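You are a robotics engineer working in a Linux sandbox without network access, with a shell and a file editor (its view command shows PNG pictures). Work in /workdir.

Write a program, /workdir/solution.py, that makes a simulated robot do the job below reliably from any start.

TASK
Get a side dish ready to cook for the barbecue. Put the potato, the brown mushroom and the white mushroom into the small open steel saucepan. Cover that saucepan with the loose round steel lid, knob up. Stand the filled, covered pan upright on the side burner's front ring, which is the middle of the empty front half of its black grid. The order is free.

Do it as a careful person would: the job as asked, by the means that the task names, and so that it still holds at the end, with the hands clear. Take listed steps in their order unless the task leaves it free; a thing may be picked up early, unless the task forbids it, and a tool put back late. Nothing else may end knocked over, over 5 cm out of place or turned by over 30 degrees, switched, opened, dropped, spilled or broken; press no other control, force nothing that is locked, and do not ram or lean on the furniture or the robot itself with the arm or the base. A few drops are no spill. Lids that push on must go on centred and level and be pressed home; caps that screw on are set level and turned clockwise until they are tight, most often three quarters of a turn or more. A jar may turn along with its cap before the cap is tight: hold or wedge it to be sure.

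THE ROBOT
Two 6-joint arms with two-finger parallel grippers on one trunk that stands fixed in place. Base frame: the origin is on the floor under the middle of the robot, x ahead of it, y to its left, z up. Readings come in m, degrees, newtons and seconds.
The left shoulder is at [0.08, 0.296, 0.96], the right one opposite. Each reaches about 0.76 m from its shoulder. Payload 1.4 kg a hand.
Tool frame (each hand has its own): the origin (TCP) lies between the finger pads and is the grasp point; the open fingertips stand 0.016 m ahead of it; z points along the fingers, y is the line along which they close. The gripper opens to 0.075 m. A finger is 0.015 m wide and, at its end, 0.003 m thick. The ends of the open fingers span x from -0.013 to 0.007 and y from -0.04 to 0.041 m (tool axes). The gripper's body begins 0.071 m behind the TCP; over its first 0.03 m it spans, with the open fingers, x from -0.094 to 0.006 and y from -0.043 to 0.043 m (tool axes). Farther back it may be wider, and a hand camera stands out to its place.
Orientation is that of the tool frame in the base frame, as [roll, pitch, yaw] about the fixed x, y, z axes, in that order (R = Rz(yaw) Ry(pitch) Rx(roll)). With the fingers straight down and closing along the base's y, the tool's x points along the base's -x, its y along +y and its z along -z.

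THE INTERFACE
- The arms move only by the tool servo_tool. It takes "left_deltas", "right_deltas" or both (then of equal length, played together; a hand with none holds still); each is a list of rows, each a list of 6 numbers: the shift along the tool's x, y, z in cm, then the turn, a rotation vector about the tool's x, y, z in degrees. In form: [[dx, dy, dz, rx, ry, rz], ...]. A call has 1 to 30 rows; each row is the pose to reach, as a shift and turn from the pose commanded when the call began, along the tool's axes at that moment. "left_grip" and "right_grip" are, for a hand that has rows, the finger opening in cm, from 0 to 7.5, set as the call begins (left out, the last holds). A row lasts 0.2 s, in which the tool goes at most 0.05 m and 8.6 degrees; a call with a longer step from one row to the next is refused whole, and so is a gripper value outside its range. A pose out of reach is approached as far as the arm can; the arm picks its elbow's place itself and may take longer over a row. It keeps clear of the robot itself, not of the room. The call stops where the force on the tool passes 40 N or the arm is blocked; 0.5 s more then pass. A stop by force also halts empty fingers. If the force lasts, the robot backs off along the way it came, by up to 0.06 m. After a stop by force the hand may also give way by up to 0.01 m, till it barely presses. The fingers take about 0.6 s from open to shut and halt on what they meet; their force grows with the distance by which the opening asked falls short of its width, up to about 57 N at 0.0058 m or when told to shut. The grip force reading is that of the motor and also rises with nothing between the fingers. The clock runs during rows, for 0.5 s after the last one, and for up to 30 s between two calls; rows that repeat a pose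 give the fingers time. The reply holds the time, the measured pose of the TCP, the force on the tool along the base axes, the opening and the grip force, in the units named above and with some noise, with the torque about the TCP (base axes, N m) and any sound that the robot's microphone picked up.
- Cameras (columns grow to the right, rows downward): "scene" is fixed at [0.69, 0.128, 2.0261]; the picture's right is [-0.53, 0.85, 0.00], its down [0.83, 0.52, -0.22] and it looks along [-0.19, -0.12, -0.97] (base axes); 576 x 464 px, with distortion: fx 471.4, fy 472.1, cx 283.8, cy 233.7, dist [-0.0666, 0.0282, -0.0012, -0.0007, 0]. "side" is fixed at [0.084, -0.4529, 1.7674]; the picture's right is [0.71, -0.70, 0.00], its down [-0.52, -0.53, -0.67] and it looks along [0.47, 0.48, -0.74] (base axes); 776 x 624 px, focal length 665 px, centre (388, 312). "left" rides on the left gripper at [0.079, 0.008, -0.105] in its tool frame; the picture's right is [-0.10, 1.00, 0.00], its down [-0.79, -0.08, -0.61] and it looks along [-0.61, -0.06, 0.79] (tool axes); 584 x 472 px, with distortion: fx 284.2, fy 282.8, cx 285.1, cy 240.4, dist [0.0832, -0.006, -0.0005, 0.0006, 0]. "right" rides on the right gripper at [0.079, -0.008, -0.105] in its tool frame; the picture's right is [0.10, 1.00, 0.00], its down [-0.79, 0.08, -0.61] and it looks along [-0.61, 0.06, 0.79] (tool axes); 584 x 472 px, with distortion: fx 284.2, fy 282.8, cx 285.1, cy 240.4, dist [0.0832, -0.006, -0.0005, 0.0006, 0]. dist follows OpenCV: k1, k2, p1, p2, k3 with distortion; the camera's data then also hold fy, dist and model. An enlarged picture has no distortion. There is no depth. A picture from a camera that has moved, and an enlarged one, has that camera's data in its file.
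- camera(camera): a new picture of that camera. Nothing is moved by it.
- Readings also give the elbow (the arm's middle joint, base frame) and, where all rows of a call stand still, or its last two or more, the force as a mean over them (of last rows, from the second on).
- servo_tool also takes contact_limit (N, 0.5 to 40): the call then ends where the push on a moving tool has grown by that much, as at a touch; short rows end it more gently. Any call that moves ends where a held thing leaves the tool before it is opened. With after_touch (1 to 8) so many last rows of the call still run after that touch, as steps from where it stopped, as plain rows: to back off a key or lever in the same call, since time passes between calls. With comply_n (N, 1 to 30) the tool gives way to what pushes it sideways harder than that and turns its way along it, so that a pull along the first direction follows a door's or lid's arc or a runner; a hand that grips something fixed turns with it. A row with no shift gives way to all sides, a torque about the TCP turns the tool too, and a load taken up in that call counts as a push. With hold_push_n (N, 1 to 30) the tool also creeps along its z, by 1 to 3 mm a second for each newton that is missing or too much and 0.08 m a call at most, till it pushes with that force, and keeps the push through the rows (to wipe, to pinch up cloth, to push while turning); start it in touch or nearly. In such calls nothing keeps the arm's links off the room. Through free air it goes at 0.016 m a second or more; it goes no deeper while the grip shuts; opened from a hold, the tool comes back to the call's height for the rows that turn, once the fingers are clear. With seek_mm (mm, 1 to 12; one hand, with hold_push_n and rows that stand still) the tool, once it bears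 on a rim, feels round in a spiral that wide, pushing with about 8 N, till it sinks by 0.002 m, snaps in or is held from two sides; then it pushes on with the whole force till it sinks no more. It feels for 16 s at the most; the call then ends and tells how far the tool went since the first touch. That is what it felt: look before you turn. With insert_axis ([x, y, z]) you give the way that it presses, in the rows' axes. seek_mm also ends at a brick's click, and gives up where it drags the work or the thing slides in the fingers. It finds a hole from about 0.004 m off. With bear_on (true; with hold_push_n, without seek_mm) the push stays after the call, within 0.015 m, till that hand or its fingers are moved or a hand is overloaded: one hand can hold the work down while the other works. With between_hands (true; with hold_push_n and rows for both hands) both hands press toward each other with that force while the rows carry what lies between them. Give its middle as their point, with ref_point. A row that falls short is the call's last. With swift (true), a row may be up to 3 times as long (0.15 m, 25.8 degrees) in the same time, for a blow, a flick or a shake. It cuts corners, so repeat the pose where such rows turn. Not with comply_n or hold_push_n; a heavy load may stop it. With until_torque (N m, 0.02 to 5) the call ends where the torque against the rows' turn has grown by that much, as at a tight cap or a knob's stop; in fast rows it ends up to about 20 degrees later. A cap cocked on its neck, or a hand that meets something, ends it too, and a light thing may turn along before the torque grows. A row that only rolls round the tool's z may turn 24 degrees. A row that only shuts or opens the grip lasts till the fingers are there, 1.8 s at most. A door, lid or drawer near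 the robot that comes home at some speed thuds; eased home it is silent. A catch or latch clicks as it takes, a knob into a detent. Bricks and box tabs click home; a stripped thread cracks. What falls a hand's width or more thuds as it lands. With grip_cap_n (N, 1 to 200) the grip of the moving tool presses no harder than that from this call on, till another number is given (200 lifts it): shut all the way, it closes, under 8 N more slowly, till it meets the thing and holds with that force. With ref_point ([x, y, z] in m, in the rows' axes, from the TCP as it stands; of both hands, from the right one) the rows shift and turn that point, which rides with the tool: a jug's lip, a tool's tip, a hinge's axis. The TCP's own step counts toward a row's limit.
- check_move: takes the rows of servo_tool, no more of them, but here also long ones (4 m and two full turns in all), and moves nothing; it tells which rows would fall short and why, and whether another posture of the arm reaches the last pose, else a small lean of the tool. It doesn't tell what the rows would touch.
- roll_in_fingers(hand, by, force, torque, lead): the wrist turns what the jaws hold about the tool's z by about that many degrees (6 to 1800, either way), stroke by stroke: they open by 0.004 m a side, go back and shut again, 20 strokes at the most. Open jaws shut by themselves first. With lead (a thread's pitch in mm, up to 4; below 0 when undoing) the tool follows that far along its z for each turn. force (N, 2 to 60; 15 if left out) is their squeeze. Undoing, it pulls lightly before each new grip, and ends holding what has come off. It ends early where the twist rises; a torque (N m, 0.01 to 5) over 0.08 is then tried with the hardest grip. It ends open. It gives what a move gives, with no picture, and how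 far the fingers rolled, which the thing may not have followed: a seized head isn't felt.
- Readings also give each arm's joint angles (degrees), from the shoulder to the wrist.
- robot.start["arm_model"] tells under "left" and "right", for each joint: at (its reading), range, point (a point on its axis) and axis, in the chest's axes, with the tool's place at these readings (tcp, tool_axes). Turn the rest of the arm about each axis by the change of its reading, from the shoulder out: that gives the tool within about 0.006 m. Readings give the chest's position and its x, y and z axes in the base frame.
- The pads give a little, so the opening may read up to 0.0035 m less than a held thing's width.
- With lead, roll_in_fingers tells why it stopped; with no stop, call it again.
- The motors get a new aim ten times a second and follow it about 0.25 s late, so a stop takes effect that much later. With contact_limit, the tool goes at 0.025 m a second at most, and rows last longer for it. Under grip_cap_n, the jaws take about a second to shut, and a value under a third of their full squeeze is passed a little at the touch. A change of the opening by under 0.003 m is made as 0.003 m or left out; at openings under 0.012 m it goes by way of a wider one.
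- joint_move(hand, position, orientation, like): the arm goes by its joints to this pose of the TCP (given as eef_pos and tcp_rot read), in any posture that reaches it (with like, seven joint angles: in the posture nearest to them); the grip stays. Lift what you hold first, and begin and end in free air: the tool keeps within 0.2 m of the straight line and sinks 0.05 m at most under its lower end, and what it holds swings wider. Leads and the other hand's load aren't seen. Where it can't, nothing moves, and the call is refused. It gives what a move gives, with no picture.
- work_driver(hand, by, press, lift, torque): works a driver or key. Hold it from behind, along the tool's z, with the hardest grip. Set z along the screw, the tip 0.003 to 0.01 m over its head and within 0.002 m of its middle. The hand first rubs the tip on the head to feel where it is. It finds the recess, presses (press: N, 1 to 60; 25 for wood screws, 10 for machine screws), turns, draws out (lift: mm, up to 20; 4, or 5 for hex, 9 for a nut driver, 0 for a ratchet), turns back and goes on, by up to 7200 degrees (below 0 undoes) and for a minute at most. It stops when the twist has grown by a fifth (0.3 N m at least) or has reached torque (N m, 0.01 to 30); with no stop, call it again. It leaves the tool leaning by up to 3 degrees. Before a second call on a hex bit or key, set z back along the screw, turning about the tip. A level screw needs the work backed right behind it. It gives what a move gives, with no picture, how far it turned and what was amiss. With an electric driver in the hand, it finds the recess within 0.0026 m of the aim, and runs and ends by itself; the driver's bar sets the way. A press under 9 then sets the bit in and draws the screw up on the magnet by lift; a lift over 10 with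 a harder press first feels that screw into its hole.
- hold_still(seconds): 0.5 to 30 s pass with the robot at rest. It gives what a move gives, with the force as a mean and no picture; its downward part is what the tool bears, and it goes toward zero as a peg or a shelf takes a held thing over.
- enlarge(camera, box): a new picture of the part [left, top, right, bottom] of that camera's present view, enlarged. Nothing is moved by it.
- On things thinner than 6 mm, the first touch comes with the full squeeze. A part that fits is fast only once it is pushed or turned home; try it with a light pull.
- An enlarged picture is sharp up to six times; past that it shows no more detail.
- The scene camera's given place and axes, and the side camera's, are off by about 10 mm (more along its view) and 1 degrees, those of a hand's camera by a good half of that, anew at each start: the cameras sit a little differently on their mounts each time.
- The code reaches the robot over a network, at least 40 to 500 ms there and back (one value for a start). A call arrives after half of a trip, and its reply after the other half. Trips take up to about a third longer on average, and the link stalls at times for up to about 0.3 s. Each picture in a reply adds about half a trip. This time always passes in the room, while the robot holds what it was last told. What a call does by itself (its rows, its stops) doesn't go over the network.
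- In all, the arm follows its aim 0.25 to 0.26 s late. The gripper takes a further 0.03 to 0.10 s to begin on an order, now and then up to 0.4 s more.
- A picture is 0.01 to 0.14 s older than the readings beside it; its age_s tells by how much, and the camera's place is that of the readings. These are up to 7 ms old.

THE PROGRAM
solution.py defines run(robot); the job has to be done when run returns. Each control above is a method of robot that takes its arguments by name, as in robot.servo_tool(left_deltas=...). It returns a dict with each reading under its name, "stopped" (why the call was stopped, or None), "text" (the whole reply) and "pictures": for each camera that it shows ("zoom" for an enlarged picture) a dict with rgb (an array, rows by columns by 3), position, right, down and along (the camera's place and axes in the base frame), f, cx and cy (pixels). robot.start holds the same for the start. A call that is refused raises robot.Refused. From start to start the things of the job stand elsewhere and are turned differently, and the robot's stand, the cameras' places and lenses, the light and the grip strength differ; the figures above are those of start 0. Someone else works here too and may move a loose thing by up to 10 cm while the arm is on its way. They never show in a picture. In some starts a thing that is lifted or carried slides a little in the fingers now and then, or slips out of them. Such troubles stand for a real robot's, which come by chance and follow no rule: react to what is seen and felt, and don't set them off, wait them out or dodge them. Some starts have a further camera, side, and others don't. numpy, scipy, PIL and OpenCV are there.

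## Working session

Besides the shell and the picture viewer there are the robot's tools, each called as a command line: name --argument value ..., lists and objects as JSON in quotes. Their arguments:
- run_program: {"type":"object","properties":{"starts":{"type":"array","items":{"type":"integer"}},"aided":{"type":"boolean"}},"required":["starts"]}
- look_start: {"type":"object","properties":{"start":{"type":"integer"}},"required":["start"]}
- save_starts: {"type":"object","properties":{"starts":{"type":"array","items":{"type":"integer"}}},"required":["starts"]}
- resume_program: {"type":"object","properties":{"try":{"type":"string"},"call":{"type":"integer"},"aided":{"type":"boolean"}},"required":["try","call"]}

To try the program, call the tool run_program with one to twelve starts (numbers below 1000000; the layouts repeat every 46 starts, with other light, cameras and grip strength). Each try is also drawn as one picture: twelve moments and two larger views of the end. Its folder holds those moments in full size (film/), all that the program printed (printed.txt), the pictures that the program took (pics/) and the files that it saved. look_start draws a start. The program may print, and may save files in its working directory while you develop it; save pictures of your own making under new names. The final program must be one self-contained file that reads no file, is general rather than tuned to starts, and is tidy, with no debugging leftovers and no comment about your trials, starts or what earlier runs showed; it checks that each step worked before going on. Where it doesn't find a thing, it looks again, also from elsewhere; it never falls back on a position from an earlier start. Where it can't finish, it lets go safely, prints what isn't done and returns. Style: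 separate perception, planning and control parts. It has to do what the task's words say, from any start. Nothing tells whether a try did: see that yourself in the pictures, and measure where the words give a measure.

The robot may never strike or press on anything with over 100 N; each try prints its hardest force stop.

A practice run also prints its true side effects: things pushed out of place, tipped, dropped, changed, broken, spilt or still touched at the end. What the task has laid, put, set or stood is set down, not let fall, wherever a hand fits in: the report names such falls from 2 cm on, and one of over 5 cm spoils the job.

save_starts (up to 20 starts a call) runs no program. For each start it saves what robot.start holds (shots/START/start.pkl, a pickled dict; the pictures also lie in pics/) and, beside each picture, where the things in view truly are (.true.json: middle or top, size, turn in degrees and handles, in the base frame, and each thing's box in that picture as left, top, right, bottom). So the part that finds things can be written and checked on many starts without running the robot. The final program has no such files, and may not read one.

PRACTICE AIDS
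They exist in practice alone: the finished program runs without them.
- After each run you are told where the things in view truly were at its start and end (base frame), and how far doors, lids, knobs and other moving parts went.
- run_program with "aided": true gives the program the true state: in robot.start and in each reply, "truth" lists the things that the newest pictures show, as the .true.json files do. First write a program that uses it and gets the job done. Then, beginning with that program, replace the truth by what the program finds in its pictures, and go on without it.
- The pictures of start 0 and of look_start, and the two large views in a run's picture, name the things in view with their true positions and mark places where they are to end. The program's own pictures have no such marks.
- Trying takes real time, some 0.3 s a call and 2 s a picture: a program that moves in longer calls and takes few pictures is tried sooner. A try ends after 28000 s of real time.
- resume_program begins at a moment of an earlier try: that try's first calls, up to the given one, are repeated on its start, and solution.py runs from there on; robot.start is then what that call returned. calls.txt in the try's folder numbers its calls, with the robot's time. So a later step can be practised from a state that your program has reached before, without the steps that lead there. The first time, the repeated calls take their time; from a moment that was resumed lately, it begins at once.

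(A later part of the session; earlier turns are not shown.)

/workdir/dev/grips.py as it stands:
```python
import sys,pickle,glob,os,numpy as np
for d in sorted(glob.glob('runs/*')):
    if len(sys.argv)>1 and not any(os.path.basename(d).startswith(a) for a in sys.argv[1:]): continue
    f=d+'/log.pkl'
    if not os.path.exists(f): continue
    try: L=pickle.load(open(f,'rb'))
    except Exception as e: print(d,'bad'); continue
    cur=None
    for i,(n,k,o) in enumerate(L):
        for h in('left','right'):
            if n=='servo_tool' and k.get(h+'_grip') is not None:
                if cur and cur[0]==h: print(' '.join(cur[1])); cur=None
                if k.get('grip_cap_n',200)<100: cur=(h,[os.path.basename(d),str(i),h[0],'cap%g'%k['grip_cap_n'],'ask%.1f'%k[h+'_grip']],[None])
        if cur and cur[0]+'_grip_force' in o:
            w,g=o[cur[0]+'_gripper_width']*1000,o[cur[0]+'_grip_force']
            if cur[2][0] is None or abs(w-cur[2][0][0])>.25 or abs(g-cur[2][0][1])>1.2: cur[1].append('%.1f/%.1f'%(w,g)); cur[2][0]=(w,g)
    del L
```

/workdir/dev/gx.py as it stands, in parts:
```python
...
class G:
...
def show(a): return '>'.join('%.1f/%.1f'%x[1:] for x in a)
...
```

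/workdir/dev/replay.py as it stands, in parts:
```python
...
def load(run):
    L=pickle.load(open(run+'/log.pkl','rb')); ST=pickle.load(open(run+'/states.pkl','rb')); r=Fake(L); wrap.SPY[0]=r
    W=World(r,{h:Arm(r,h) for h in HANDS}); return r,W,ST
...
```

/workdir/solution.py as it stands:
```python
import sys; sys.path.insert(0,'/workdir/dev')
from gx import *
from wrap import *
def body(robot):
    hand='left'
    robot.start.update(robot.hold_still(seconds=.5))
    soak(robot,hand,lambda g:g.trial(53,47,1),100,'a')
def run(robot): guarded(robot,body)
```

```bash
cd /workdir && for d in 021_start1 026_start0 027_start0 028_start0; do echo "== $d"; cat runs/$d/solution.py | cut -c1-220; done; cut -c1-250 runs/026_start0/g.txt | head -40; cat runs/021_start1/printed.txt | cut -c1-200 | head -12
```

```text
== 021_start1
def run(robot):
    def g(ask,cap,n=2):
        o=robot.servo_tool(left_deltas=[[0]*6]*n,left_grip=ask,grip_cap_n=cap); return '%.1f/%.1f'%(1000*o['left_gripper_width'],o['left_grip_force'])
    def h():
        o=robot.hold_still(seconds=.5); return '%.1f/%.1f'%(1000*o['left_gripper_width'],o['left_grip_force'])
    for ask in (4.95,4.9,4.85,4.8,4.75,4.7):
        out=[]
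        for wide in (5.6,5.6,5.6,5.4,5.4,5.4):
            g(wide,200); out.append(g(ask,200))
        print(ask,*out,h())
== 026_start0
import sys; sys.path.insert(0,'/workdir/dev')
from gx import *
def run(robot):
    g=G(robot,'right'); f=open('g.txt','w')
    for p in ((51,48,1),(51,48,200),(50,47,1),(50,47,3),(50,47,9),(50,47,200),(49,46,1),(49,46,3)):
        print(p,*[show(g.trial(*p)) for k in range(20)],file=f,flush=True)
== 027_start0
import sys; sys.path.insert(0,'/workdir/dev')
from gx import *
def run(robot):
    g=G(robot,'right'); s=robot.start; print(s['right_gripper_width'],s['right_grip_force'],s['right_eef_pos'],s['right_tcp_rot'])
    print(g.g(60,200,3,False))
    for k in range(2): print(show(g.trial(50,47,1)))
== 028_start0
import sys; sys.path.insert(0,'/workdir/dev')
from gx import *
def run(robot):
    g=G(robot,'right')
    print(g.g(51,200,1,False))
    print(g.g(60,200,3,False))
    for k in range(2): print(show(g.trial(50,47,1)))
(51, 48, 1) 47.1/1.2>47.3/2.6>47.3/1.6 47.4/1.7>47.4/1.6>47.4/2.0 49.1/0.0>46.7/3.3>46.7/2.2 47.1/1.9>47.1/2.5>47.1/2.5 47.4/1.7>47.4/1.8>47.4/1.1 47.6/1.1>47.6/1.4>47.6/1.7 46.9/2.0>46.9/2.2>46.9/2.2 47.3/1.5>47.3/1.4>47.3/1.2 48.5/0.7>48.5/1.1>48.5
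(51, 48, 200) 47.8/0.5>47.8/1.2>47.8/0.5 47.9/1.0>47.9/1.1>47.9/0.6 48.1/0.5>48.1/0.3>48.1/0.8 48.3/0.5>48.3/0.5>48.3/0.3 47.8/0.0>47.8/0.0>47.8/0.1 47.8/0.1>47.8/0.1>47.8/0.1 47.8/0.0>47.8/0.0>47.8/0.0 47.8/0.0>47.8/0.0>47.8/0.0 47.8/0.1>47.8/0.2>47
(50, 47, 1) 46.7/0.1>46.7/0.1>46.7/0.1 45.9/1.0>45.9/1.1>45.7/0.6 45.9/0.5>45.9/0.0>45.9/0.1 46.9/0.1>46.9/0.0>46.9/0.1 46.1/0.4>46.1/0.2>46.1/0.4 46.1/0.2>46.1/0.5>46.1/0.3 46.1/0.7>46.1/0.3>46.1/0.3 46.1/0.0>46.1/0.2>46.1/0.5 46.1/0.1>46.1/0.0>46.1
(50, 47, 3) 46.1/0.0>46.1/0.1>46.1/0.0 47.1/0.0>47.1/0.0>47.1/0.0 47.1/0.1>47.1/0.1>47.1/0.0 46.1/0.0>46.1/0.1>46.1/0.0 46.1/0.1>46.1/0.0>46.1/0.1 46.1/0.0>46.1/0.1>46.1/0.1 46.1/0.0>46.1/0.0>46.1/0.1 46.1/0.1>46.1/0.1>46.1/0.0 46.1/0.0>46.1/0.0>46.1
(50, 47, 9) 46.1/0.1>46.1/0.1>46.1/0.1 47.1/0.2>47.1/0.1>47.1/0.0 46.1/0.0>46.1/0.0>46.1/0.1 46.1/0.0>46.1/0.2>46.1/0.1 46.1/0.1>46.1/0.0>46.1/0.0 46.1/0.1>46.1/0.2>46.1/0.0 46.1/0.1>46.1/0.0>46.1/0.0 47.1/0.1>47.1/0.0>47.1/0.0 46.1/0.0>46.1/0.0>46.1
(50, 47, 200) 47.1/0.0>47.1/0.0>47.1/0.0 47.1/0.0>47.1/0.0>47.1/0.0 47.1/0.0>47.1/0.1>47.1/0.1 47.1/0.0>47.1/0.1>47.1/0.1 47.1/0.1>47.1/0.1>47.1/0.1 47.1/0.0>47.1/0.2>47.1/0.0 47.1/0.1>47.1/0.0>47.1/0.0 47.1/0.0>47.1/0.0>47.1/0.2 47.1/0.0>47.1/0.0>47
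(49, 46, 1) 46.1/0.2>46.1/0.0>46.1/0.0 46.1/0.1>46.1/0.1>46.1/0.0 45.2/1.3>45.2/1.0>45.2/0.8 46.2/0.0>46.2/0.0>46.2/0.0 45.4/0.8>45.6/0.9>45.4/0.7 46.4/0.2>46.4/0.1>46.4/0.1 45.6/0.7>45.6/0.8>45.6/0.5 44.9/1.7>44.9/1.2>44.9/1.4 45.9/0.5>45.9/0.3>45.9
(49, 46, 3) 45.6/0.4>45.6/0.7>45.6/0.2 45.7/0.5>45.7/0.2>45.7/0.0 45.1/1.3>45.1/1.7>45.1/1.2 45.2/1.0>45.2/1.5>45.2/0.5 45.2/1.5>45.4/0.9>45.2/0.8 45.6/0.6>45.6/1.2>45.6/0.2 45.6/0.7>45.6/0.4>45.6/0.0 44.9/1.9>44.9/1.3>44.9/1.3 46.1/0.6>46.1/0.2>46.1
4.95 50.0/0.0 49.0/0.3 49.1/0.2 49.1/0.3 49.1/0.2 49.3/0.1 49.3/0.1
4.9 49.3/0.5 49.3/0.0 49.3/0.2 49.3/0.1 49.3/0.0 49.3/0.0 49.3/0.0
4.85 48.4/0.9 48.6/0.4 48.8/0.6 48.8/0.3 48.8/0.7 49.0/0.4 49.0/0.3
4.8 48.1/0.9 48.2/0.6 46.4/3.7 46.4/3.3 46.4/3.5 46.4/4.3 46.4/4.2
4.75 47.3/0.1 47.3/0.0 47.3/0.2 47.3/0.0 47.3/0.1 47.3/0.1 47.3/0.1
4.7 47.3/0.2 47.3/0.0 47.3/0.1 47.3/0.1 47.3/0.1 47.3/0.0 47.3/0.1
```

```bash
cd /workdir && python3 dev/grips.py 008 009 010 011 012 013 014 015 016 2>&1 | grep -E "cap[1-6] " | cut -c1-200; cat runs/025_start0/solution.py | cut -c1-200; sed -n 1,3p runs/026_start0/g.txt | cut -c1-700
```

```text
012_start0 72 r cap4 ask0.0 46.1/4.4
012_start0 112 l cap4 ask0.0 47.3/4.5
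013_start1 68 l cap4 ask0.0 46.6/3.3
013_start1 106 l cap4 ask0.0 45.7/5.0 45.7/3.6
013_start13 62 r cap4 ask0.0 46.4/3.1
013_start13 98 l cap4 ask0.0 46.4/2.6
013_start2 76 l cap4 ask0.0 46.8/3.3
013_start2 112 l cap4 ask0.0 47.2/2.3 44.6/5.6
013_start6 69 l cap4 ask0.0 46.7/4.1
013_start6 110 l cap4 ask0.0 45.5/7.9 45.5/5.9
016_start1 64 l cap4 ask0.0 45.2/8.0 42.7/6.3
016_start1 107 l cap4 ask0.0 47.0/3.1 44.5/6.1
016_start13 69 r cap4 ask0.0 46.2/3.4 45.2/4.6
016_start13 117 l cap4 ask0.0 46.8/3.3
016_start23 113 l cap4 ask0.0 46.6/2.7 45.9/3.5 45.9/1.8 41.4/13.9 39.6/7.6
016_start23 129 l cap4 ask0.0 39.6/7.6 39.2/6.6 39.2/4.5 39.2/6.4
016_start23 148 l cap4 ask0.0 39.2/6.8
016_start23 187 r cap4 ask0.0 46.2/2.7
import pickle
def run(robot):
    sg=[1]; out={}
    def g(ask,cap,n=1,move=True):
        sg[0]*=-1 if move else 1
        rows=[[0,0,0,0,0,sg[0]*.3*move] for k in range(n)]
        k={} if ask is None else dict(right_grip=ask/10,grip_cap_n=cap)
        o=robot.servo_tool(right_deltas=rows,**k); return o['clock'],round(1000*o['right_gripper_width'],1),o['right_grip_force']
    g(56,200,2,False)
    for ask in (47,46,45,44,43,42,41,40,39): g(56,200,2,False); print(ask,g(ask,200,2,False)[1:],g(None,0,3)[1:])
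    for wide,ask,cap in ((56,0,4),(56,0,1),(56,44,2),(56,44,200),(56,44,7)):
        for k in range(30):
            t0=g(wide,200,1,False)[0]; s=[g(ask,cap,1+k%4)]+[g(None,0) for _ in range(3)]
            out.setdefault((wide,ask,cap),[]).append([(round(t-t0,1),w,f) for t,w,f in s])
    pickle.dump(out,open('g.pkl','wb'))
(51, 48, 1) 47.1/1.2>47.3/2.6>47.3/1.6 47.4/1.7>47.4/1.6>47.4/2.0 49.1/0.0>46.7/3.3>46.7/2.2 47.1/1.9>47.1/2.5>47.1/2.5 47.4/1.7>47.4/1.8>47.4/1.1 47.6/1.1>47.6/1.4>47.6/1.7 46.9/2.0>46.9/2.2>46.9/2.2 47.3/1.5>47.3/1.4>47.3/1.2 48.5/0.7>48.5/1.1>48.5/0.9 47.6/1.5>47.6/1.5>47.6/1.4 47.8/1.0>47.8/1.4>47.8/1.0 47.9/0.7>47.9/0.5>47.9/1.1 48.1/0.3>48.1/0.6>48.1/0.1 48.3/0.5>48.3/0.4>48.3/0.4 47.4/0.9>47.4/2.0>47.4/1.3 47.6/1.5>47.6/1.3>47.8/1.6 46.9/2.3>46.9/2.3>46.9/2.2 47.3/1.9>47.3/1.2>47.3/1.0 48.5/0.4>48.5/0.3>48.5/0.5 47.6/1.6>47.6/0.8>47.6/1.4
(51, 48, 200) 47.8/0.5>47.8/1.2>47.8/0.5 47.9/1.0>47.9/1.1>47.9/0.6 48.1/0.5>48.1/0.3>48.1/0.8 48.3/0.5>48.3/0.5>48.3/0.3 47.8/0.0>47.8/0.0>47.8/0.1 47.8/0.1>47.8/0.1>47.8/0.1 47.8/0.0>47.8/0.0>47.8/0.0 47.8/0.0>47.8/0.0>47.8/0.0 47.8/0.1>47.8/0.2>47.8/0.1 47.8/0.0>47.8/0.1>47.8/0.0 47.8/0.0>47.8/0.1>47.8/0.0 47.8/0.0>47.8/0.0>47.8/0.1 47.8/0.1>47.8/0.1>47.8/0.0 47.8/0.1>47.8/0.0>47.8/0.1 47.8/0.0>47.8/0.1>47.8/0.1 47.8/0.1>47.8/0.2>47.8/0.1 47.8/0.0>47.8/0.1>47.8/0.1 47.8/0.2>47.8/0.0>47.8/0.2 47.8/0.0>47.8/0.1>47.8/0.0 47.8/0.0>47.8/0.1>47.8/0.1
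(50, 47, 1) 46.7/0.1>46.7/0.1>46.7/0.1 45.9/1.0>45.9/1.1>45.7/0.6 45.9/0.5>45.9/0.0>45.9/0.1 46.9/0.1>46.9/0.0>46.9/0.1 46.1/0.4>46.1/0.2>46.1/0.4 46.1/0.2>46.1/0.5>46.1/0.3 46.1/0.7>46.1/0.3>46.1/0.3 46.1/0.0>46.1/0.2>46.1/0.5 46.1/0.1>46.1/0.0>46.1/0.1 47.1/0.1>47.1/0.0>47.1/0.0 47.1/0.0>47.1/0.1>47.1/0.0 46.1/0.0>46.1/0.0>46.1/0.1 47.1/0.1>47.1/0.0>47.1/0.0 46.1/0.1>46.1/0.0>46.1/0.1 46.1/0.0>46.1/0.1>46.1/0.0 46.1/0.0>46.1/0.0>46.1/0.1 47.1/0.0>47.1/0.1>47.1/0.0 46.1/0.0>46.1/0.1>46.1/0.2 46.1/0.0>46.1/0.1>46.1/0.0 46.1/0.1>46.1/0.0>46.1/0.0
```

```bash
cd /workdir && cat > solution.py <<'EOF'
import sys; sys.path.insert(0,'/workdir/dev')
from gx import *
def run(robot):
    g=G(robot,'right')
    for e in (.3,.6,.9,1.2,1.5,1.8,2.1,2.5,2.9,3.3,4.5):
        out=[]
        for k in range(3):
            g.g(60,200,1,False); a=g.g(50,200,1,False); b=g.g(50-e,200,1,False); c=g.g(move=False)
            out.append('%.1f>%.1f>%.1f'%(a[1],b[1],c[1]))
        print(e,*out)
    g=G(robot,'left'); out=[]
    for k in range(40):
        g.g(53,200,1,False); a=[g.g(47,200,1,False),g.g(move=False)]; out.append(show(a))
        if a[-1][2]<.5: break
    print(*out)
EOF
```

```text
(no output)
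```

resume_program --try "016_start1" --call 63 --aided true

```text
start 1: the program ran to its end; ended at 466 s after 252 calls; force stops 0; side effects: mushroom is still touched; picture: runs/039_start1/film.png
truly, at the start (base frame, m): mushroom middle [0.578, 0.038, 0.942], turned -90.0 degrees; small saucepan middle [0.453, -0.022, 0.986], turned 148.0 degrees; mushroom middle [0.646, -0.005, 0.942], turned -90.0 degrees; potato middle [0.464, -0.236, 0.946], turned 5.0 degrees; small saucepan lid middle [0.529, -0.397, 0.939], turned -68.0 degrees; front ring top [0.783, 0.187, 0.948], turned -122.0 degrees; side burner igniter button middle [0.651, 0.299, 0.828], slid to -0.0 (shut 0.0, open 0.005); rear ring knob middle [0.606, 0.253, 0.766], turned to 0.0 degrees (shut 0.0, open 180.0)
truly, at the end (base frame, m): mushroom middle [0.578, 0.036, 0.942], turned -92.0 degrees; small saucepan middle [0.453, -0.022, 0.986], turned 148.0 degrees; mushroom middle [0.646, -0.005, 0.942], turned -90.0 degrees; potato middle [0.529, -0.09, 0.95], turned 14.0 degrees; small saucepan lid middle [0.529, -0.397, 0.939], turned -68.0 degrees; front ring top [0.783, 0.187, 0.948], turned -122.0 degrees; rear ring knob middle [0.606, 0.253, 0.766], turned to 0.0 degrees (shut 0.0, open 180.0); side burner igniter button middle [0.651, 0.299, 0.828], slid to -0.0 (shut 0.0, open 0.005); pan support middle [0.937, 0.103, 0.911], turned -122.0 degrees; front ring knob middle [0.671, 0.359, 0.761], turned to 0.0 degrees (shut 0.0, open 180.0); side burner drip tray middle [0.795, 0.191, 0.65], slid to 0.0 (shut 0.0, open 0.36)
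truly, parts that move: side burner igniter button slides from 0 (shut) to 5 (open) mm: -0 at the start, -0 to -0 on the way, -0 at the end; rear ring knob turns from 0 (shut) to 180 (open) degrees: 0 at the start, 0 to 0 on the way, 0 at the end; front ring knob turns from 0 (shut) to 180 (open) degrees: 0 at the start, 0 to 0 on the way, 0 at the end; side burner drip tray slides from 0 (shut) to 360 (open) mm: 0 at the start, 0 to 0 on the way, 0 at the end
0.3 50.6>50.6>50.6 50.6>50.6>50.6 50.6>50.6>50.6
0.6 50.6>50.6>50.6 50.6>50.6>50.6 50.6>50.6>50.6
0.9 50.6>50.6>50.6 50.6>50.6>50.6 50.6>50.6>50.6
1.2 50.6>50.6>50.6 50.6>50.6>50.6 50.6>50.6>50.6
1.5 50.6>47.5>47.5 50.6>47.5>47.5 50.6>47.5>47.5
1.8 50.6>47.5>47.5 50.6>47.5>47.5 50.6>47.5>47.5
2.1 50.6>47.5>47.5 50.6>47.5>47.5 50.6>47.5>47.5
2.5 50.6>47.5>47.5 50.6>47.5>47.5 50.6>47.5>47.5
2.9 50.6>47.5>47.5 50.6>47.5>47.5 50.6>47.5>47.5
3.3 50.6>46.4>46.4 50.6>46.4>46.4 50.6>46.4>46.4
4.5 50.6>45.5>45.5 50.6>45.5>45.5 50.6>45.5>45.5
46.3/4.3>46.3/4.7 46.4/4.2>46.4/4.3 46.4/4.0>46.4/3.9 46.3/4.9>46.3/4.5 46.3/5.0>46.3/4.8 46.4/4.4>46.4/4.1 46.3/4.4>46.3/4.6 46.4/4.0>46.4/3.9 46.3/5.3>46.3/4.9 46.1/4.6>46.3/4.4 46.4/3.6>46.4/4.4 46.3/4.3>46.3/4.5 46.4/4.0>46.4/4.3 46.4/3.9>46.4/4.3 46.3/4.5>46.3/5.0 46.1/5.0>46.1/5.2 46.6/4.2>46.6/3.6 47.2/2.9>47.2/2.8 46.3/4.5>46.3/4.7 46.1/4.7>46.1/5.4 46.1/5.1>46.1/4.9 46.3/4.4>46.3/4.5 46.3/4.8>46.3/4.5 46.1/4.8>46.1/5.3 46.3/4.0>46.3/4.4 46.3/4.1>46.3/4.3 46.1/5.3>46.1/5.2 46.3/4.0>46.3/4.0 46.3/4.1>46.3/4.5 46.4/3.8>46.4/3.9 46.3/3.9>46.4/3.8 46.3/5.0>46.3/3.8 46.1/4.6>46.3/4.9 46.4/3.6>46.4/3.9 46.3/4.0>46.3/3.8 46.1/4.6>46.1/4.3 45.9/5.0>46.1/5.4 46.3/4.7>46.3/4.5 46.1/4.8>46.1/4.9 46.1/4.8>46.1/5.2
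```

```bash
cd /workdir && cat >> dev/gx.py <<'EOF'
def series(robot,hand,plans):
    """plans: (wide, ask, cap, n). Prints a histogram of the outcomes for each, and stops at a dent."""
    import collections,numpy as np
    g=G(robot,hand); C=[]
    for wide,ask,cap,n in plans:
        out=[]
        for k in range(n):
            g.g(wide,200,1,False); a=g.g(ask,cap,1,False)
            c=a[1]+a[2]/2.2
            if len(C)>3 and c<np.median(C)-1.1 or a[2]<.6:
                a=g.g(move=False); c=a[1]+a[2]/2.2
                if a[2]<.6:
                    g.g(wide,200,1,False); b=g.g(46,200,1,False); c=b[1]+b[2]/2.2
                if len(C)>3 and c<np.median(C)-1.3: print('DENT at',(wide,ask,cap),k,[x[1:] for x in out[-3:]],a[1:],'contact %.1f was %.1f'%(c,np.median(C))); return
            out.append(a); C.append(c)
        H=collections.Counter(round(a[1]*2)/2 for a in out)
        print((wide,ask,cap),n,dict(sorted(H.items())),'F',np.percentile([a[2] for a in out],[0,50,100]).round(1),flush=True)
EOF
cat > solution.py <<'EOF'
import sys; sys.path.insert(0,'/workdir/dev')
from gx import *
def run(robot):
    series(robot,'left',[(53,46,200,100),(71,46,200,60),(50,46.5,200,40),(53,47.5,200,40),(53,48,200,40),(56,47.5,200,40)])
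EOF
```

```text
(no output)
```

resume_program --try "016_start1" --call 63 --aided true

```text
start 1: the program ran to its end; ended at 201 s after 29 calls; force stops 0; side effects: mushroom broken; picture: runs/040_start1/film.png
truly, at the start (base frame, m): mushroom middle [0.578, 0.038, 0.942], turned -90.0 degrees; small saucepan middle [0.453, -0.022, 0.986], turned 148.0 degrees; mushroom middle [0.646, -0.005, 0.942], turned -90.0 degrees; potato middle [0.464, -0.236, 0.946], turned 5.0 degrees; small saucepan lid middle [0.529, -0.397, 0.939], turned -68.0 degrees; front ring top [0.783, 0.187, 0.948], turned -122.0 degrees; side burner igniter button middle [0.651, 0.299, 0.828], slid to -0.0 (shut 0.0, open 0.005); rear ring knob middle [0.606, 0.253, 0.766], turned to 0.0 degrees (shut 0.0, open 180.0)
truly, at the end (base frame, m): mushroom middle [0.579, 0.037, 0.942], turned -90.0 degrees; small saucepan middle [0.453, -0.022, 0.986], turned 148.0 degrees; mushroom middle [0.646, -0.005, 0.942], turned -90.0 degrees; potato middle [0.529, -0.09, 0.95], turned 14.0 degrees; small saucepan lid middle [0.529, -0.397, 0.939], turned -68.0 degrees; front ring top [0.783, 0.187, 0.948], turned -122.0 degrees; rear ring knob middle [0.606, 0.253, 0.766], turned to 0.0 degrees (shut 0.0, open 180.0); side burner igniter button middle [0.651, 0.299, 0.828], slid to -0.0 (shut 0.0, open 0.005); pan support middle [0.937, 0.103, 0.911], turned -122.0 degrees; front ring knob middle [0.671, 0.359, 0.761], turned to 0.0 degrees (shut 0.0, open 180.0); side burner drip tray middle [0.795, 0.191, 0.65], slid to 0.0 (shut 0.0, open 0.36)
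truly, parts that move: side burner igniter button slides from 0 (shut) to 5 (open) mm: -0 at the start, -0 to -0 on the way, -0 at the end; rear ring knob turns from 0 (shut) to 180 (open) degrees: 0 at the start, 0 to 0 on the way, 0 at the end; front ring knob turns from 0 (shut) to 180 (open) degrees: 0 at the start, 0 to 0 on the way, 0 at the end; side burner drip tray slides from 0 (shut) to 360 (open) mm: 0 at the start, 0 to 0 on the way, 0 at the end
DENT at (53, 46, 200) 12 [(45.7, 5.7), (45.4, 6.7), (45.7, 5.5)] (46.3, 0.1) contact 46.3 was 48.2
```

```bash
cd /workdir && cat >> dev/gx.py <<'EOF'
def tour(robot,hand,recipes,rounds,c=48.2,floor=26):
    """recipes: (step, depth, cap); depth None = shut. The dented mushroom goes on serving as a peak detector."""
    import numpy as np,collections
    g=G(robot,hand); N=collections.Counter(); D=collections.Counter(); log=[]
    def probe(c):
        for k in range(12):
            g.g(c+5,200,1,False); a=g.g(c-1-k,200,1,False)
            if a[2]>1.2: return a[1]+a[2]/2.2
        return 0
    for r in range(rounds):
        for rec in recipes:
            step,depth,cap=rec; ask=0 if depth is None else c-depth
            t0=g.g((c if depth is None else ask)+step,200,1,False)[0]; a=g.g(ask,cap,1,False); b=g.g(move=False)
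            N[rec]+=1; log.append((rec,c,t0,a,b))
            if b[2]<1 or b[1]+b[2]/2.2<c-1.2:
                new=probe(c)
                if new<c-1.2:
                    D[rec]+=1; print('dent',rec,'round',r,'%.1f>%.1f'%(c,new),'T%.1f'%(a[0]-t0),a[1:],b[1:],flush=True); c=new
            if c<floor: break
        if c<floor: break
    for rec in recipes:
        F=[l[4][2] for l in log if l[0]==rec]; print(rec,D[rec],'/',N[rec],'F',np.percentile(F,[0,10,50,90,100]).round(1),'max',max(l[3][2] for l in log if l[0]==rec))
    pickle.dump(log,open('tour.pkl','wb'))
EOF
cat > solution.py <<'EOF'
import sys; sys.path.insert(0,'/workdir/dev')
from gx import *
def run(robot):
    tour(robot,'left',[(7,1.2,200),(7,2.2,200),(6,1.2,1),(8,None,4),(7,1.2,9)],50)
EOF
```

```text
(no output)
```

resume_program --try "016_start1" --call 63 --aided true

```text
start 1: the program ran to its end; ended at 455 s after 232 calls; force stops 0; side effects: mushroom broken; mushroom is still touched; picture: runs/041_start1/film.png
truly, at the start (base frame, m): mushroom middle [0.578, 0.038, 0.942], turned -90.0 degrees; small saucepan middle [0.453, -0.022, 0.986], turned 148.0 degrees; mushroom middle [0.646, -0.005, 0.942], turned -90.0 degrees; potato middle [0.464, -0.236, 0.946], turned 5.0 degrees; small saucepan lid middle [0.529, -0.397, 0.939], turned -68.0 degrees; front ring top [0.783, 0.187, 0.948], turned -122.0 degrees; side burner igniter button middle [0.651, 0.299, 0.828], slid to -0.0 (shut 0.0, open 0.005); rear ring knob middle [0.606, 0.253, 0.766], turned to 0.0 degrees (shut 0.0, open 180.0)
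truly, at the end (base frame, m): mushroom middle [0.579, 0.037, 0.942], turned -90.0 degrees; small saucepan middle [0.453, -0.022, 0.986], turned 148.0 degrees; mushroom middle [0.646, -0.005, 0.942], turned -90.0 degrees; potato middle [0.529, -0.09, 0.95], turned 14.0 degrees; small saucepan lid middle [0.529, -0.397, 0.939], turned -68.0 degrees; front ring top [0.783, 0.187, 0.948], turned -122.0 degrees; rear ring knob middle [0.606, 0.253, 0.766], turned to 0.0 degrees (shut 0.0, open 180.0); side burner igniter button middle [0.651, 0.299, 0.828], slid to -0.0 (shut 0.0, open 0.005); pan support middle [0.937, 0.103, 0.911], turned -122.0 degrees; front ring knob middle [0.671, 0.359, 0.761], turned to 0.0 degrees (shut 0.0, open 180.0); side burner drip tray middle [0.795, 0.191, 0.65], slid to 0.0 (shut 0.0, open 0.36)
truly, parts that move: side burner igniter button slides from 0 (shut) to 5 (open) mm: -0 at the start, -0 to -0 on the way, -0 at the end; rear ring knob turns from 0 (shut) to 180 (open) degrees: 0 at the start, 0 to 0 on the way, 0 at the end; front ring knob turns from 0 (shut) to 180 (open) degrees: 0 at the start, 0 to 0 on the way, 0 at the end; side burner drip tray slides from 0 (shut) to 360 (open) mm: 0 at the start, 0 to 0 on the way, 0 at the end
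dent (7, 1.2, 9) round 0 48.2>41.3 T2.1 (47.0, 0.0) (47.0, 0.1)
dent (6, 1.2, 1) round 6 41.3>38.3 T1.1 (40.3, 1.2) (40.3, 0.6)
dent (7, 2.2, 200) round 7 38.3>34.7 T1.3 (34.9, 4.2) (35.8, 0.1)
dent (7, 2.2, 200) round 9 34.7>31.6 T1.4 (28.6, 14.9) (32.8, 0.1)
dent (7, 1.2, 200) round 10 31.6>30.3 T2.0 (30.6, 0.1) (30.6, 0.0)
dent (7, 2.2, 200) round 10 30.3>27.0 T1.4 (23.9, 30.2) (27.7, 0.0)
dent (7, 1.2, 200) round 11 27.0>25.0 T1.4 (21.8, 32.2) (25.7, 0.1)
(7, 1.2, 200) 2 / 12 F [0.  0.2 1.6 5.6 5.6] max 32.2
(7, 2.2, 200) 3 / 11 F [0.  0.1 4.7 6.  6.1] max 30.2
(6, 1.2, 1) 1 / 11 F [0.6 0.8 2.1 3.4 3.5] max 4.4
(8, None, 4) 0 / 11 F [2.  2.5 3.7 7.2 7.4] max 9.8
(7, 1.2, 9) 1 / 11 F [0.1 1.2 3.6 4.8 5.5] max 6.1
```

```bash
cd /workdir && python3 -c "
import pickle
L=pickle.load(open('runs/041_start1/tour.pkl','rb'))
for rec in [(7,1.2,200),(7,2.2,200),(6,1.2,1),(8,None,4),(7,1.2,9)]:
    print(rec)
    print('  '+'; '.join('T%.1f %+.1f/%.0f>%+.1f/%.0f'%(a[0]-t0,a[1]-c,a[2],b[1]-c,b[2]) for r,c,t0,a,b in L if r==rec))
"; tail -n +64 runs/041_start1/calls.txt | head -12 | cut -c1-200
```

```text
(7, 1.2, 200)
  T1.8 -2.3/5>-2.3/6; T1.3 -1.2/2>-1.2/1; T1.2 -1.2/1>-1.2/1; T1.2 -1.3/2>-1.3/2; T1.3 -1.3/2>-1.3/2; T1.1 -1.0/1>-1.0/2; T1.3 -1.3/2>-1.3/1; T1.3 -2.1/6>-2.1/6; T1.3 -2.5/5>-2.5/5; T1.2 -1.0/1>-1.0/2; T2.0 -1.0/0>-1.0/0; T1.4 -5.2/32>-1.3/0
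(7, 2.2, 200)
  T1.4 -2.7/6>-2.7/6; T1.3 -3.0/7>-3.0/6; T1.4 -2.8/5>-2.8/5; T1.2 -2.8/4>-2.8/5; T1.3 -1.9/2>-1.9/2; T1.3 -3.0/5>-3.0/5; T1.3 -3.1/6>-3.1/5; T1.3 -3.4/4>-2.5/0; T1.0 -1.8/3>-1.8/3; T1.4 -6.1/15>-1.9/0; T1.4 -6.4/30>-2.6/0
(6, 1.2, 1)
  T2.1 -0.7/2>-0.7/2; T1.3 -1.5/2>-1.5/3; T1.3 -1.3/2>-1.3/1; T1.2 -1.3/2>-1.3/2; T1.5 -1.5/2>-1.5/2; T1.2 -0.8/1>-0.8/1; T1.1 -1.0/1>-1.0/1; T1.2 -1.9/4>-1.9/3; T1.2 -1.4/3>-1.4/3; T1.1 -1.7/4>-2.1/4; T1.1 -1.1/4>-1.1/3
(8, None, 4)
  T1.7 -1.0/2>-1.0/2; T1.6 -3.3/10>-3.3/7; T1.8 -1.9/2>-1.9/3; T1.7 -1.9/3>-1.9/3; T1.7 -3.5/9>-3.3/7; T1.4 -3.3/10>-3.5/7; T1.6 -1.4/3>-1.4/3; T1.4 -2.3/5>-2.3/5; T1.6 -1.8/4>-1.8/4; T1.6 -1.5/2>-1.5/2; T1.7 -1.4/4>-1.4/5
(7, 1.2, 9)
  T2.1 -1.2/0>-1.2/0; T1.2 -2.2/4>-2.4/4; T1.2 -2.4/5>-2.6/4; T1.3 -2.6/5>-2.8/5; T1.3 -1.2/1>-1.2/1; T1.2 -2.6/4>-2.6/4; T1.2 -1.0/2>-1.0/2; T1.3 -2.1/5>-2.1/4; T1.2 -2.1/6>-2.5/6; T1.7 -1.2/2>-1.2/2; T1.2 -0.9/3>-0.9/2
64 165.1 s servo_tool
65 166.9 s servo_tool
66 167.9 s servo_tool
67 169.0 s servo_tool
68 170.4 s servo_tool
69 171.5 s servo_tool
70 172.7 s servo_tool
71 174.8 s servo_tool
72 175.8 s servo_tool
73 177.1 s servo_tool
74 178.8 s servo_tool
75 179.9 s servo_tool
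```

```bash
cd /workdir && cat > solution.py <<'EOF'
import sys; sys.path.insert(0,'/workdir/dev')
from gx import *
import collections
def run(robot):
    g=G(robot,'right')
    for step,n,move,N in ((10,1,True,60),(10,2,True,60),(10,1,False,60),(10,3,True,40),(3,1,True,60),(25,1,True,40)):
        H=collections.Counter(); O=collections.Counter()
        for k in range(N):
            a=g.g(40+step,200,n,move); O[round(a[1]-40-step)]+=1
            b=g.g(40,200,n,move); H[round(b[1]-40)]+=1
        print(step,n,move,'open',dict(sorted(O.items())),'close',dict(sorted(H.items())),flush=True)
EOF
```

```text
(no output)
```

resume_program --try "016_start1" --call 63 --aided true

```text
start 1: the program ran to its end; ended at 1036 s after 640 calls; force stops 0; side effects: none; picture: runs/042_start1/film.png
truly, at the start (base frame, m): mushroom middle [0.578, 0.038, 0.942], turned -90.0 degrees; small saucepan middle [0.453, -0.022, 0.986], turned 148.0 degrees; mushroom middle [0.646, -0.005, 0.942], turned -90.0 degrees; potato middle [0.464, -0.236, 0.946], turned 5.0 degrees; small saucepan lid middle [0.529, -0.397, 0.939], turned -68.0 degrees; front ring top [0.783, 0.187, 0.948], turned -122.0 degrees; side burner igniter button middle [0.651, 0.299, 0.828], slid to -0.0 (shut 0.0, open 0.005); rear ring knob middle [0.606, 0.253, 0.766], turned to 0.0 degrees (shut 0.0, open 180.0)
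truly, at the end (base frame, m): mushroom middle [0.578, 0.038, 0.942], turned -90.0 degrees; small saucepan middle [0.453, -0.022, 0.986], turned 148.0 degrees; mushroom middle [0.646, -0.005, 0.942], turned -90.0 degrees; potato middle [0.529, -0.09, 0.95], turned 14.0 degrees; small saucepan lid middle [0.529, -0.397, 0.939], turned -68.0 degrees; front ring top [0.783, 0.187, 0.948], turned -122.0 degrees; rear ring knob middle [0.606, 0.253, 0.766], turned to 0.0 degrees (shut 0.0, open 180.0); side burner igniter button middle [0.651, 0.299, 0.828], slid to -0.0 (shut 0.0, open 0.005); pan support middle [0.937, 0.103, 0.911], turned -122.0 degrees; front ring knob middle [0.671, 0.359, 0.761], turned to 0.0 degrees (shut 0.0, open 180.0); side burner drip tray middle [0.795, 0.191, 0.65], slid to 0.0 (shut 0.0, open 0.36)
truly, parts that move: side burner igniter button slides from 0 (shut) to 5 (open) mm: -0 at the start, -0 to -0 on the way, -0 at the end; rear ring knob turns from 0 (shut) to 180 (open) degrees: 0 at the start, 0 to 0 on the way, 0 at the end; front ring knob turns from 0 (shut) to 180 (open) degrees: 0 at the start, 0 to 0 on the way, 0 at the end; side burner drip tray slides from 0 (shut) to 360 (open) mm: 0 at the start, 0 to 0 on the way, 0 at the end
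10 1 True open {1: 60} close {-1: 60}
10 2 True open {1: 60} close {-1: 60}
10 1 False open {1: 60} close {-1: 60}
10 3 True open {1: 40} close {-1: 40}
3 1 True open {0: 60} close {-1: 60}
25 1 True open {0: 40} close {-1: 40}
```

```bash
cd /workdir && cat >> dev/gx.py <<'EOF'
def tour2(robot,hand,recipes,rounds,c=48.2,floor=29,most=2):
    """recipes: name -> f(g,c) giving a list of readings. A recipe is dropped after `most` dents."""
    import numpy as np,collections
    g=G(robot,hand); N=collections.Counter(); D=collections.Counter(); log=[]
    def probe(c):
        for k in range(12):
            g.g(c+6,200,1,False); g.g(c+1-1.5*k,200,1,False); a=g.g(c-.6-1.5*k,200,1,False)
            if a[2]>1.2: return a[1]+a[2]/2.2
        return 0
    for r in range(rounds):
        for name,f in recipes.items():
            if D[name]>=most or c<floor: continue
            A=f(g,c); b=A[-1]; N[name]+=1; log.append((name,c,A))
            if b[2]<1 or b[1]+b[2]/2.2<c-1.1:
                new=probe(c)
                if new<c-1.1:
                    D[name]+=1; print('dent',name,'round',r,'%.1f>%.1f'%(c,new),[(round(y[0]-x[0],1),)+y[1:] for x,y in zip(A,A[1:])],flush=True); c=new
    for name in recipes:
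        F=[l[2][-1][2] for l in log if l[0]==name]; print(name,D[name],'/',N[name],'F',np.percentile(F,[0,10,50,90,100]).round(1),'max',max(a[2] for l in log if l[0]==name for a in l[2]))
    pickle.dump(log,open('tour.pkl','wb'))
EOF
cat > solution.py <<'EOF'
import sys; sys.path.insert(0,'/workdir/dev')
from gx import *
def run(robot):
    op=lambda g,w:g.g(w,200,1,False)
    tour2(robot,'left',{
      'round':lambda g,c:[op(g,c+7),op(g,c+1.2),g.g(c-.4,200,1,False),g.g(move=False)],
      'pos12':lambda g,c:[op(g,c+5),g.g(c-1.7,200,12,False),g.g(move=False)],
      'cap4x12':lambda g,c:[op(g,c+8),g.g(0,4,12,False),g.g(move=False)],
      'cap2x12':lambda g,c:[op(g,c+8),g.g(0,2,12,False),g.g(move=False)],
      'cap1bx12':lambda g,c:[op(g,c+5),g.g(c-1.2,1,12,False),g.g(move=False)]},50)
EOF
```

```text
(no output)
```

resume_program --try "016_start1" --call 63 --aided true

```text
start 1: the program ran to its end; ended at 1351 s after 779 calls; force stops 0; side effects: mushroom broken; mushroom is still touched; picture: runs/043_start1/film.png
truly, at the start (base frame, m): mushroom middle [0.578, 0.038, 0.942], turned -90.0 degrees; small saucepan middle [0.453, -0.022, 0.986], turned 148.0 degrees; mushroom middle [0.646, -0.005, 0.942], turned -90.0 degrees; potato middle [0.464, -0.236, 0.946], turned 5.0 degrees; small saucepan lid middle [0.529, -0.397, 0.939], turned -68.0 degrees; front ring top [0.783, 0.187, 0.948], turned -122.0 degrees; side burner igniter button middle [0.651, 0.299, 0.828], slid to -0.0 (shut 0.0, open 0.005); rear ring knob middle [0.606, 0.253, 0.766], turned to 0.0 degrees (shut 0.0, open 180.0)
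truly, at the end (base frame, m): mushroom middle [0.579, 0.034, 0.942], turned -93.0 degrees; small saucepan middle [0.453, -0.022, 0.986], turned 148.0 degrees; mushroom middle [0.646, -0.005, 0.942], turned -90.0 degrees; potato middle [0.529, -0.09, 0.95], turned 14.0 degrees; small saucepan lid middle [0.529, -0.397, 0.939], turned -68.0 degrees; front ring top [0.783, 0.187, 0.948], turned -122.0 degrees; rear ring knob middle [0.606, 0.253, 0.766], turned to 0.0 degrees (shut 0.0, open 180.0); side burner igniter button middle [0.651, 0.299, 0.828], slid to -0.0 (shut 0.0, open 0.005); pan support middle [0.937, 0.103, 0.911], turned -122.0 degrees; front ring knob middle [0.671, 0.359, 0.761], turned to 0.0 degrees (shut 0.0, open 180.0); side burner drip tray middle [0.795, 0.191, 0.65], slid to 0.0 (shut 0.0, open 0.36)
truly, parts that move: side burner igniter button slides from 0 (shut) to 5 (open) mm: -0 at the start, -0 to -0 on the way, -0 at the end; rear ring knob turns from 0 (shut) to 180 (open) degrees: 0 at the start, 0 to 0 on the way, 0 at the end; front ring knob turns from 0 (shut) to 180 (open) degrees: 0 at the start, 0 to 0 on the way, 0 at the end; side burner drip tray slides from 0 (shut) to 360 (open) mm: 0 at the start, 0 to 0 on the way, 0 at the end
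dent cap4x12 round 2 48.2>47.0 [(3.9, 44.3, 5.8), (1.0, 44.3, 5.9)]
dent pos12 round 6 47.0>40.2 [(3.4, 43.9, 3.9), (1.1, 43.9, 4.2)]
dent pos12 round 19 40.2>36.0 [(1.3, 38.3, 0.2), (1.0, 38.3, 0.1)]
dent cap4x12 round 19 36.0>33.7 [(4.0, 31.9, 4.4), (1.1, 31.9, 4.0)]
dent cap2x12 round 24 33.7>32.2 [(3.9, 31.7, 1.5), (1.1, 31.7, 1.0)]
dent cap2x12 round 37 32.2>31.0 [(3.8, 30.2, 1.5), (1.1, 30.2, 2.0)]
round 0 / 50 F [0.  0.  0.2 2.4 2.9] max 3.1
pos12 2 / 20 F [0.1 2.4 4.3 5.3 5.6] max 5.6
cap4x12 2 / 20 F [2.6 3.9 6.6 7.4 8.3] max 8.3
cap2x12 2 / 38 F [1.  1.4 2.7 4.  6.5] max 6.5
cap1bx12 0 / 50 F [0.9 1.3 3.  4.1 4.4] max 4.5
```

```bash
cd /workdir && python3 -c "
import pickle
L=pickle.load(open('runs/043_start1/tour.pkl','rb'))
for rec in ['round','cap1bx12','cap2x12']:
    print(rec)
    print('  '+'; '.join('%.0f:'%c+('%+.1f>'%(A[1][1]-c) if rec=='round' else '')+'T%.1f %+.1f/%.0f'%(A[-2][0]-A[-3][0],A[-2][1]-c,A[-2][2]) for r,c,A in L if r==rec))
"
```

```text
round
  48:+0.8>T1.5 +0.6/0; 48:+1.3>T1.1 +1.3/0; 48:+1.5>T1.1 +1.5/0; 47:+0.7>T1.1 +0.7/0; 47:+1.4>T1.6 -1.1/2; 47:+1.4>T1.0 -1.3/1; 47:+1.4>T1.1 -1.5/1; 40:+1.0>T1.1 +1.0/0; 40:+1.6>T1.0 -1.1/1; 40:+1.6>T1.6 -1.1/2; 40:+1.4>T1.1 +1.4/0; 40:+1.6>T1.1 -1.1/1; 40:+1.6>T1.6 -1.1/2; 40:+1.0>T1.0 +1.0/0; 40:+0.8>T1.0 +0.8/0; 40:+1.4>T1.2 +1.4/0; 40:+1.4>T1.0 +1.4/0; 40:+1.4>T1.0 +1.4/0; 40:+1.2>T1.1 +1.2/0; 40:+1.2>T1.1 +1.2/0; 34:+1.2>T1.1 +1.2/0; 34:+1.6>T1.1 -0.9/2; 34:+1.0>T1.0 +1.0/0; 34:+1.2>T1.0 +1.2/0; 34:+0.9>T1.0 +0.9/0; 32:+1.5>T1.1 -1.1/3; 32:+0.7>T1.1 +0.7/0; 32:+1.5>T1.0 +1.5/0; 32:+0.9>T1.1 +0.9/0; 32:+1.5>T1.0 -1.1/3; 32:+1.5>T1.0 +1.5/0; 32:+1.3>T1.1 +1.3/0; 32:+1.3>T1.0 +1.3/0; 32:+1.3>T1.0 +1.3/0; 32:+1.3>T1.0 +1.3/0; 32:+0.9>T1.0 +0.9/0; 32:+1.5>T1.5 -1.1/3; 32:+0.7>T1.0 +0.7/0; 31:+1.4>T1.5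 -1.1/2; 31:+1.6>T1.5 -1.1/2; 31:+1.6>T1.6 -1.1/2; 31:+1.6>T1.6 -1.1/2; 31:+1.6>T1.5 -1.1/2; 31:+1.6>T1.0 -1.1/2; 31:+1.6>T1.6 -0.9/3; 31:+0.9>T1.0 +0.9/0; 31:+1.2>T1.1 +1.2/0; 31:+1.4>T1.6 -1.1/3; 31:+1.6>T1.1 -1.1/2; 31:+1.6>T1.0 -1.1/2
cap1bx12
  48:T3.6 -1.8/3; 48:T2.0 -1.6/3; 47:T1.5 -1.3/2; 47:T3.4 -0.6/1; 47:T3.4 -2.2/2; 47:T3.4 -1.6/1; 40:T1.7 -1.0/2; 40:T3.3 -0.8/1; 40:T3.4 -1.3/2; 40:T3.4 -0.6/1; 40:T3.3 -1.5/2; 40:T3.4 -1.5/2; 40:T3.5 -1.0/1; 40:T1.7 -1.1/1; 40:T3.3 -1.7/2; 40:T3.4 -1.7/3; 40:T3.5 -1.7/2; 40:T3.5 -1.9/2; 40:T3.3 -1.9/2; 34:T3.3 -1.7/4; 34:T3.5 -0.4/1; 34:T1.6 -1.1/1; 34:T3.4 -1.7/4; 34:T1.5 -1.1/2; 32:T3.5 -1.4/4; 32:T1.6 -1.2/3; 32:T3.4 -1.6/4; 32:T2.0 -1.1/3; 32:T1.5 -1.6/4; 32:T3.3 -1.6/4; 32:T3.5 -1.8/4; 32:T3.5 -1.8/4; 32:T3.5 -1.8/4; 32:T1.5 -1.8/4; 32:T1.6 -1.1/2; 32:T3.5 -1.6/4; 32:T1.5 -1.2/3; 31:T3.5 -1.7/4; 31:T1.6 -1.5/3; 31:T3.5 -1.5/3; 31:T1.5 -1.5/3; 31:T1.6 -1.5/3; 31:T1.5 -1.5/3; 31:T1.5 -1.5/3; 31:T3.5 -0.8/2; 31:T3.5 -0.8/1; 31:T3.3 -1.7/3; 31:T1.5 -1.5/4; 31:T3.4 -1.5/4; 31:T3.5 -1.5/3
cap2x12
  48:T3.8 -0.3/1; 48:T3.8 -1.2/2; 47:T3.9 -1.8/3; 47:T3.9 -1.8/3; 47:T3.8 -1.5/1; 47:T3.9 -1.8/2; 40:T3.9 -1.3/2; 40:T3.9 -1.9/3; 40:T3.9 -1.9/3; 40:T3.9 -1.9/2; 40:T4.0 -1.9/3; 40:T4.2 -1.9/3; 40:T3.9 -1.1/2; 40:T3.8 -1.3/2; 40:T4.4 -3.1/6; 40:T3.7 -1.1/2; 40:T3.9 -2.0/3; 40:T3.7 -1.1/1; 40:T3.9 -1.3/1; 34:T3.9 -2.4/6; 34:T4.0 -1.7/4; 34:T3.8 -1.5/3; 34:T3.9 -1.5/3; 34:T3.9 -1.7/4; 34:T3.9 -2.0/2; 32:T3.9 -0.7/2; 32:T3.8 -1.2/3; 32:T3.8 -0.7/2; 32:T3.8 -1.2/3; 32:T3.9 -1.4/4; 32:T3.8 -1.4/4; 32:T3.9 -1.4/4; 32:T3.9 -1.4/4; 32:T4.0 -1.4/3; 32:T3.9 -1.4/4; 32:T4.1 -1.2/4; 32:T3.8 -0.9/2; 32:T3.8 -2.0/2
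```

```bash
cd /workdir && cat > solution.py <<'EOF'
import sys; sys.path.insert(0,'/workdir/dev')
from gx import *
def run(robot):
    op=lambda g,w:g.g(w,200,1,False)
    def rnd(above):
        def f(g,c):
            A=[op(g,c+7),op(g,c+above)]
            return A+[g.g(A[-1][1]-1.75,200,1,False),g.g(move=False)]
        return f
    tour2(robot,'left',{
      'round1.4':rnd(1.4),'round0.5':rnd(.5),
      'cap2x8':lambda g,c:[op(g,c+8),g.g(0,2,8,False),g.g(move=False)],
      'cap1bx8':lambda g,c:[op(g,c+5),g.g(c-1.2,1,8,False),g.g(move=False)],
      'cap2bx8':lambda g,c:[op(g,c+5),g.g(c-1.7,2,8,False),g.g(move=False)]},110,most=3)
EOF
```

```text
(no output)
```

resume_program --try "016_start1" --call 63 --aided true

```text
start 1: the program ran to its end; ended at 882 s after 521 calls; force stops 0; side effects: mushroom broken; mushroom is still touched; picture: runs/044_start1/film.png
truly, at the start (base frame, m): mushroom middle [0.578, 0.038, 0.942], turned -90.0 degrees; small saucepan middle [0.453, -0.022, 0.986], turned 148.0 degrees; mushroom middle [0.646, -0.005, 0.942], turned -90.0 degrees; potato middle [0.464, -0.236, 0.946], turned 5.0 degrees; small saucepan lid middle [0.529, -0.397, 0.939], turned -68.0 degrees; front ring top [0.783, 0.187, 0.948], turned -122.0 degrees; side burner igniter button middle [0.651, 0.299, 0.828], slid to -0.0 (shut 0.0, open 0.005); rear ring knob middle [0.606, 0.253, 0.766], turned to 0.0 degrees (shut 0.0, open 180.0)
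truly, at the end (base frame, m): mushroom middle [0.588, 0.034, 0.933], turned -81.0 degrees; small saucepan middle [0.453, -0.022, 0.986], turned 148.0 degrees; mushroom middle [0.646, -0.005, 0.942], turned -90.0 degrees; potato middle [0.529, -0.09, 0.95], turned 14.0 degrees; small saucepan lid middle [0.529, -0.397, 0.939], turned -68.0 degrees; front ring top [0.783, 0.187, 0.948], turned -122.0 degrees; rear ring knob middle [0.606, 0.253, 0.766], turned to 0.0 degrees (shut 0.0, open 180.0); side burner igniter button middle [0.651, 0.299, 0.828], slid to -0.0 (shut 0.0, open 0.005); pan support middle [0.937, 0.103, 0.911], turned -122.0 degrees; front ring knob middle [0.671, 0.359, 0.761], turned to 0.0 degrees (shut 0.0, open 180.0); side burner drip tray middle [0.795, 0.191, 0.65], slid to 0.0 (shut 0.0, open 0.36)
truly, parts that move: side burner igniter button slides from 0 (shut) to 5 (open) mm: -0 at the start, -0 to -0 on the way, -0 at the end; rear ring knob turns from 0 (shut) to 180 (open) degrees: 0 at the start, 0 to 0 on the way, 0 at the end; front ring knob turns from 0 (shut) to 180 (open) degrees: 0 at the start, 0 to 0 on the way, 0 at the end; side burner drip tray slides from 0 (shut) to 360 (open) mm: 0 at the start, 0 to 0 on the way, 0 at the end
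dent cap1bx8 round 0 48.2>43.8 [(1.9, 47.0, 0.0), (1.0, 47.0, 0.0)]
dent cap1bx8 round 3 43.8>37.5 [(2.4, 42.8, 0.1), (1.1, 42.8, 0.1)]
dent round1.4 round 4 37.5>35.4 [(1.0, 39.2, 0.1), (1.0, 39.2, 0.1), (1.1, 39.2, 0.1)]
dent round1.4 round 12 35.4>34.1 [(1.0, 37.1, 0.0), (1.0, 37.1, 0.1), (1.1, 37.1, 0.0)]
dent cap2x8 round 17 34.1>30.5 [(3.3, 29.5, 2.4), (1.1, 29.5, 2.3)]
dent round0.5 round 21 30.5>28.5 [(1.2, 30.8, 0.5), (1.1, 30.8, 0.2), (1.0, 30.8, 0.4)]
round1.4 2 / 22 F [0.  0.  0.1 2.7 3. ] max 3.7
round0.5 1 / 22 F [0.  0.  3.4 5.7 6.5] max 6.8
cap2x8 1 / 21 F [1.1 1.7 2.6 3.6 5.3] max 5.5
cap1bx8 2 / 21 F [0.  1.2 2.7 4.2 4.4] max 4.5
cap2bx8 0 / 21 F [0.1 1.9 2.8 4.8 7.8] max 29.9
```

```bash
cd /workdir && cat >> dev/gx.py <<'EOF'
def solo(robot,hand,f,n,c=48.2,floor=30):
    """One recipe alone; after a dent the same recipe finds the new width."""
    import numpy as np
    g=G(robot,hand); log=[]; dents=0; lost=0
    for k in range(n):
        A=f(g,c-1.0*lost,k); b=A[-1]; log.append((c,lost,A))
        if b[2]<.7: lost+=1
        else:
            new=b[1]+b[2]/2.2
            if new<c-1.3:
                dents+=1; print('dent at',k-lost,'%.1f>%.1f'%(c,new),[[x[1:] for x in l[2][-3:]] for l in log[-lost-2:][:2]],flush=True); c=new
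            lost=0
        if c<floor or lost>10: break
    F=[l[2][-1][2] for l in log]; print(dents,'/',len(log),'F',np.percentile(F,[0,10,25,50,75,90,100]).round(1),'max',max(a[2] for l in log for a in l[2]))
    pickle.dump(log,open('solo.pkl','wb'))
EOF
cat > solution.py <<'EOF'
import sys; sys.path.insert(0,'/workdir/dev')
from gx import *
def run(robot):
    op=lambda g,w:g.g(w,200,1,False)
    def f(g,c,k):
        A=[op(g,c+7),op(g,c+1.5-.25*(k%4))]
        return A+[g.g(A[-1][1]-2.3,200,1,False),g.g(move=False)]
    solo(robot,'left',f,160)
EOF
```

```text
(no output)
```

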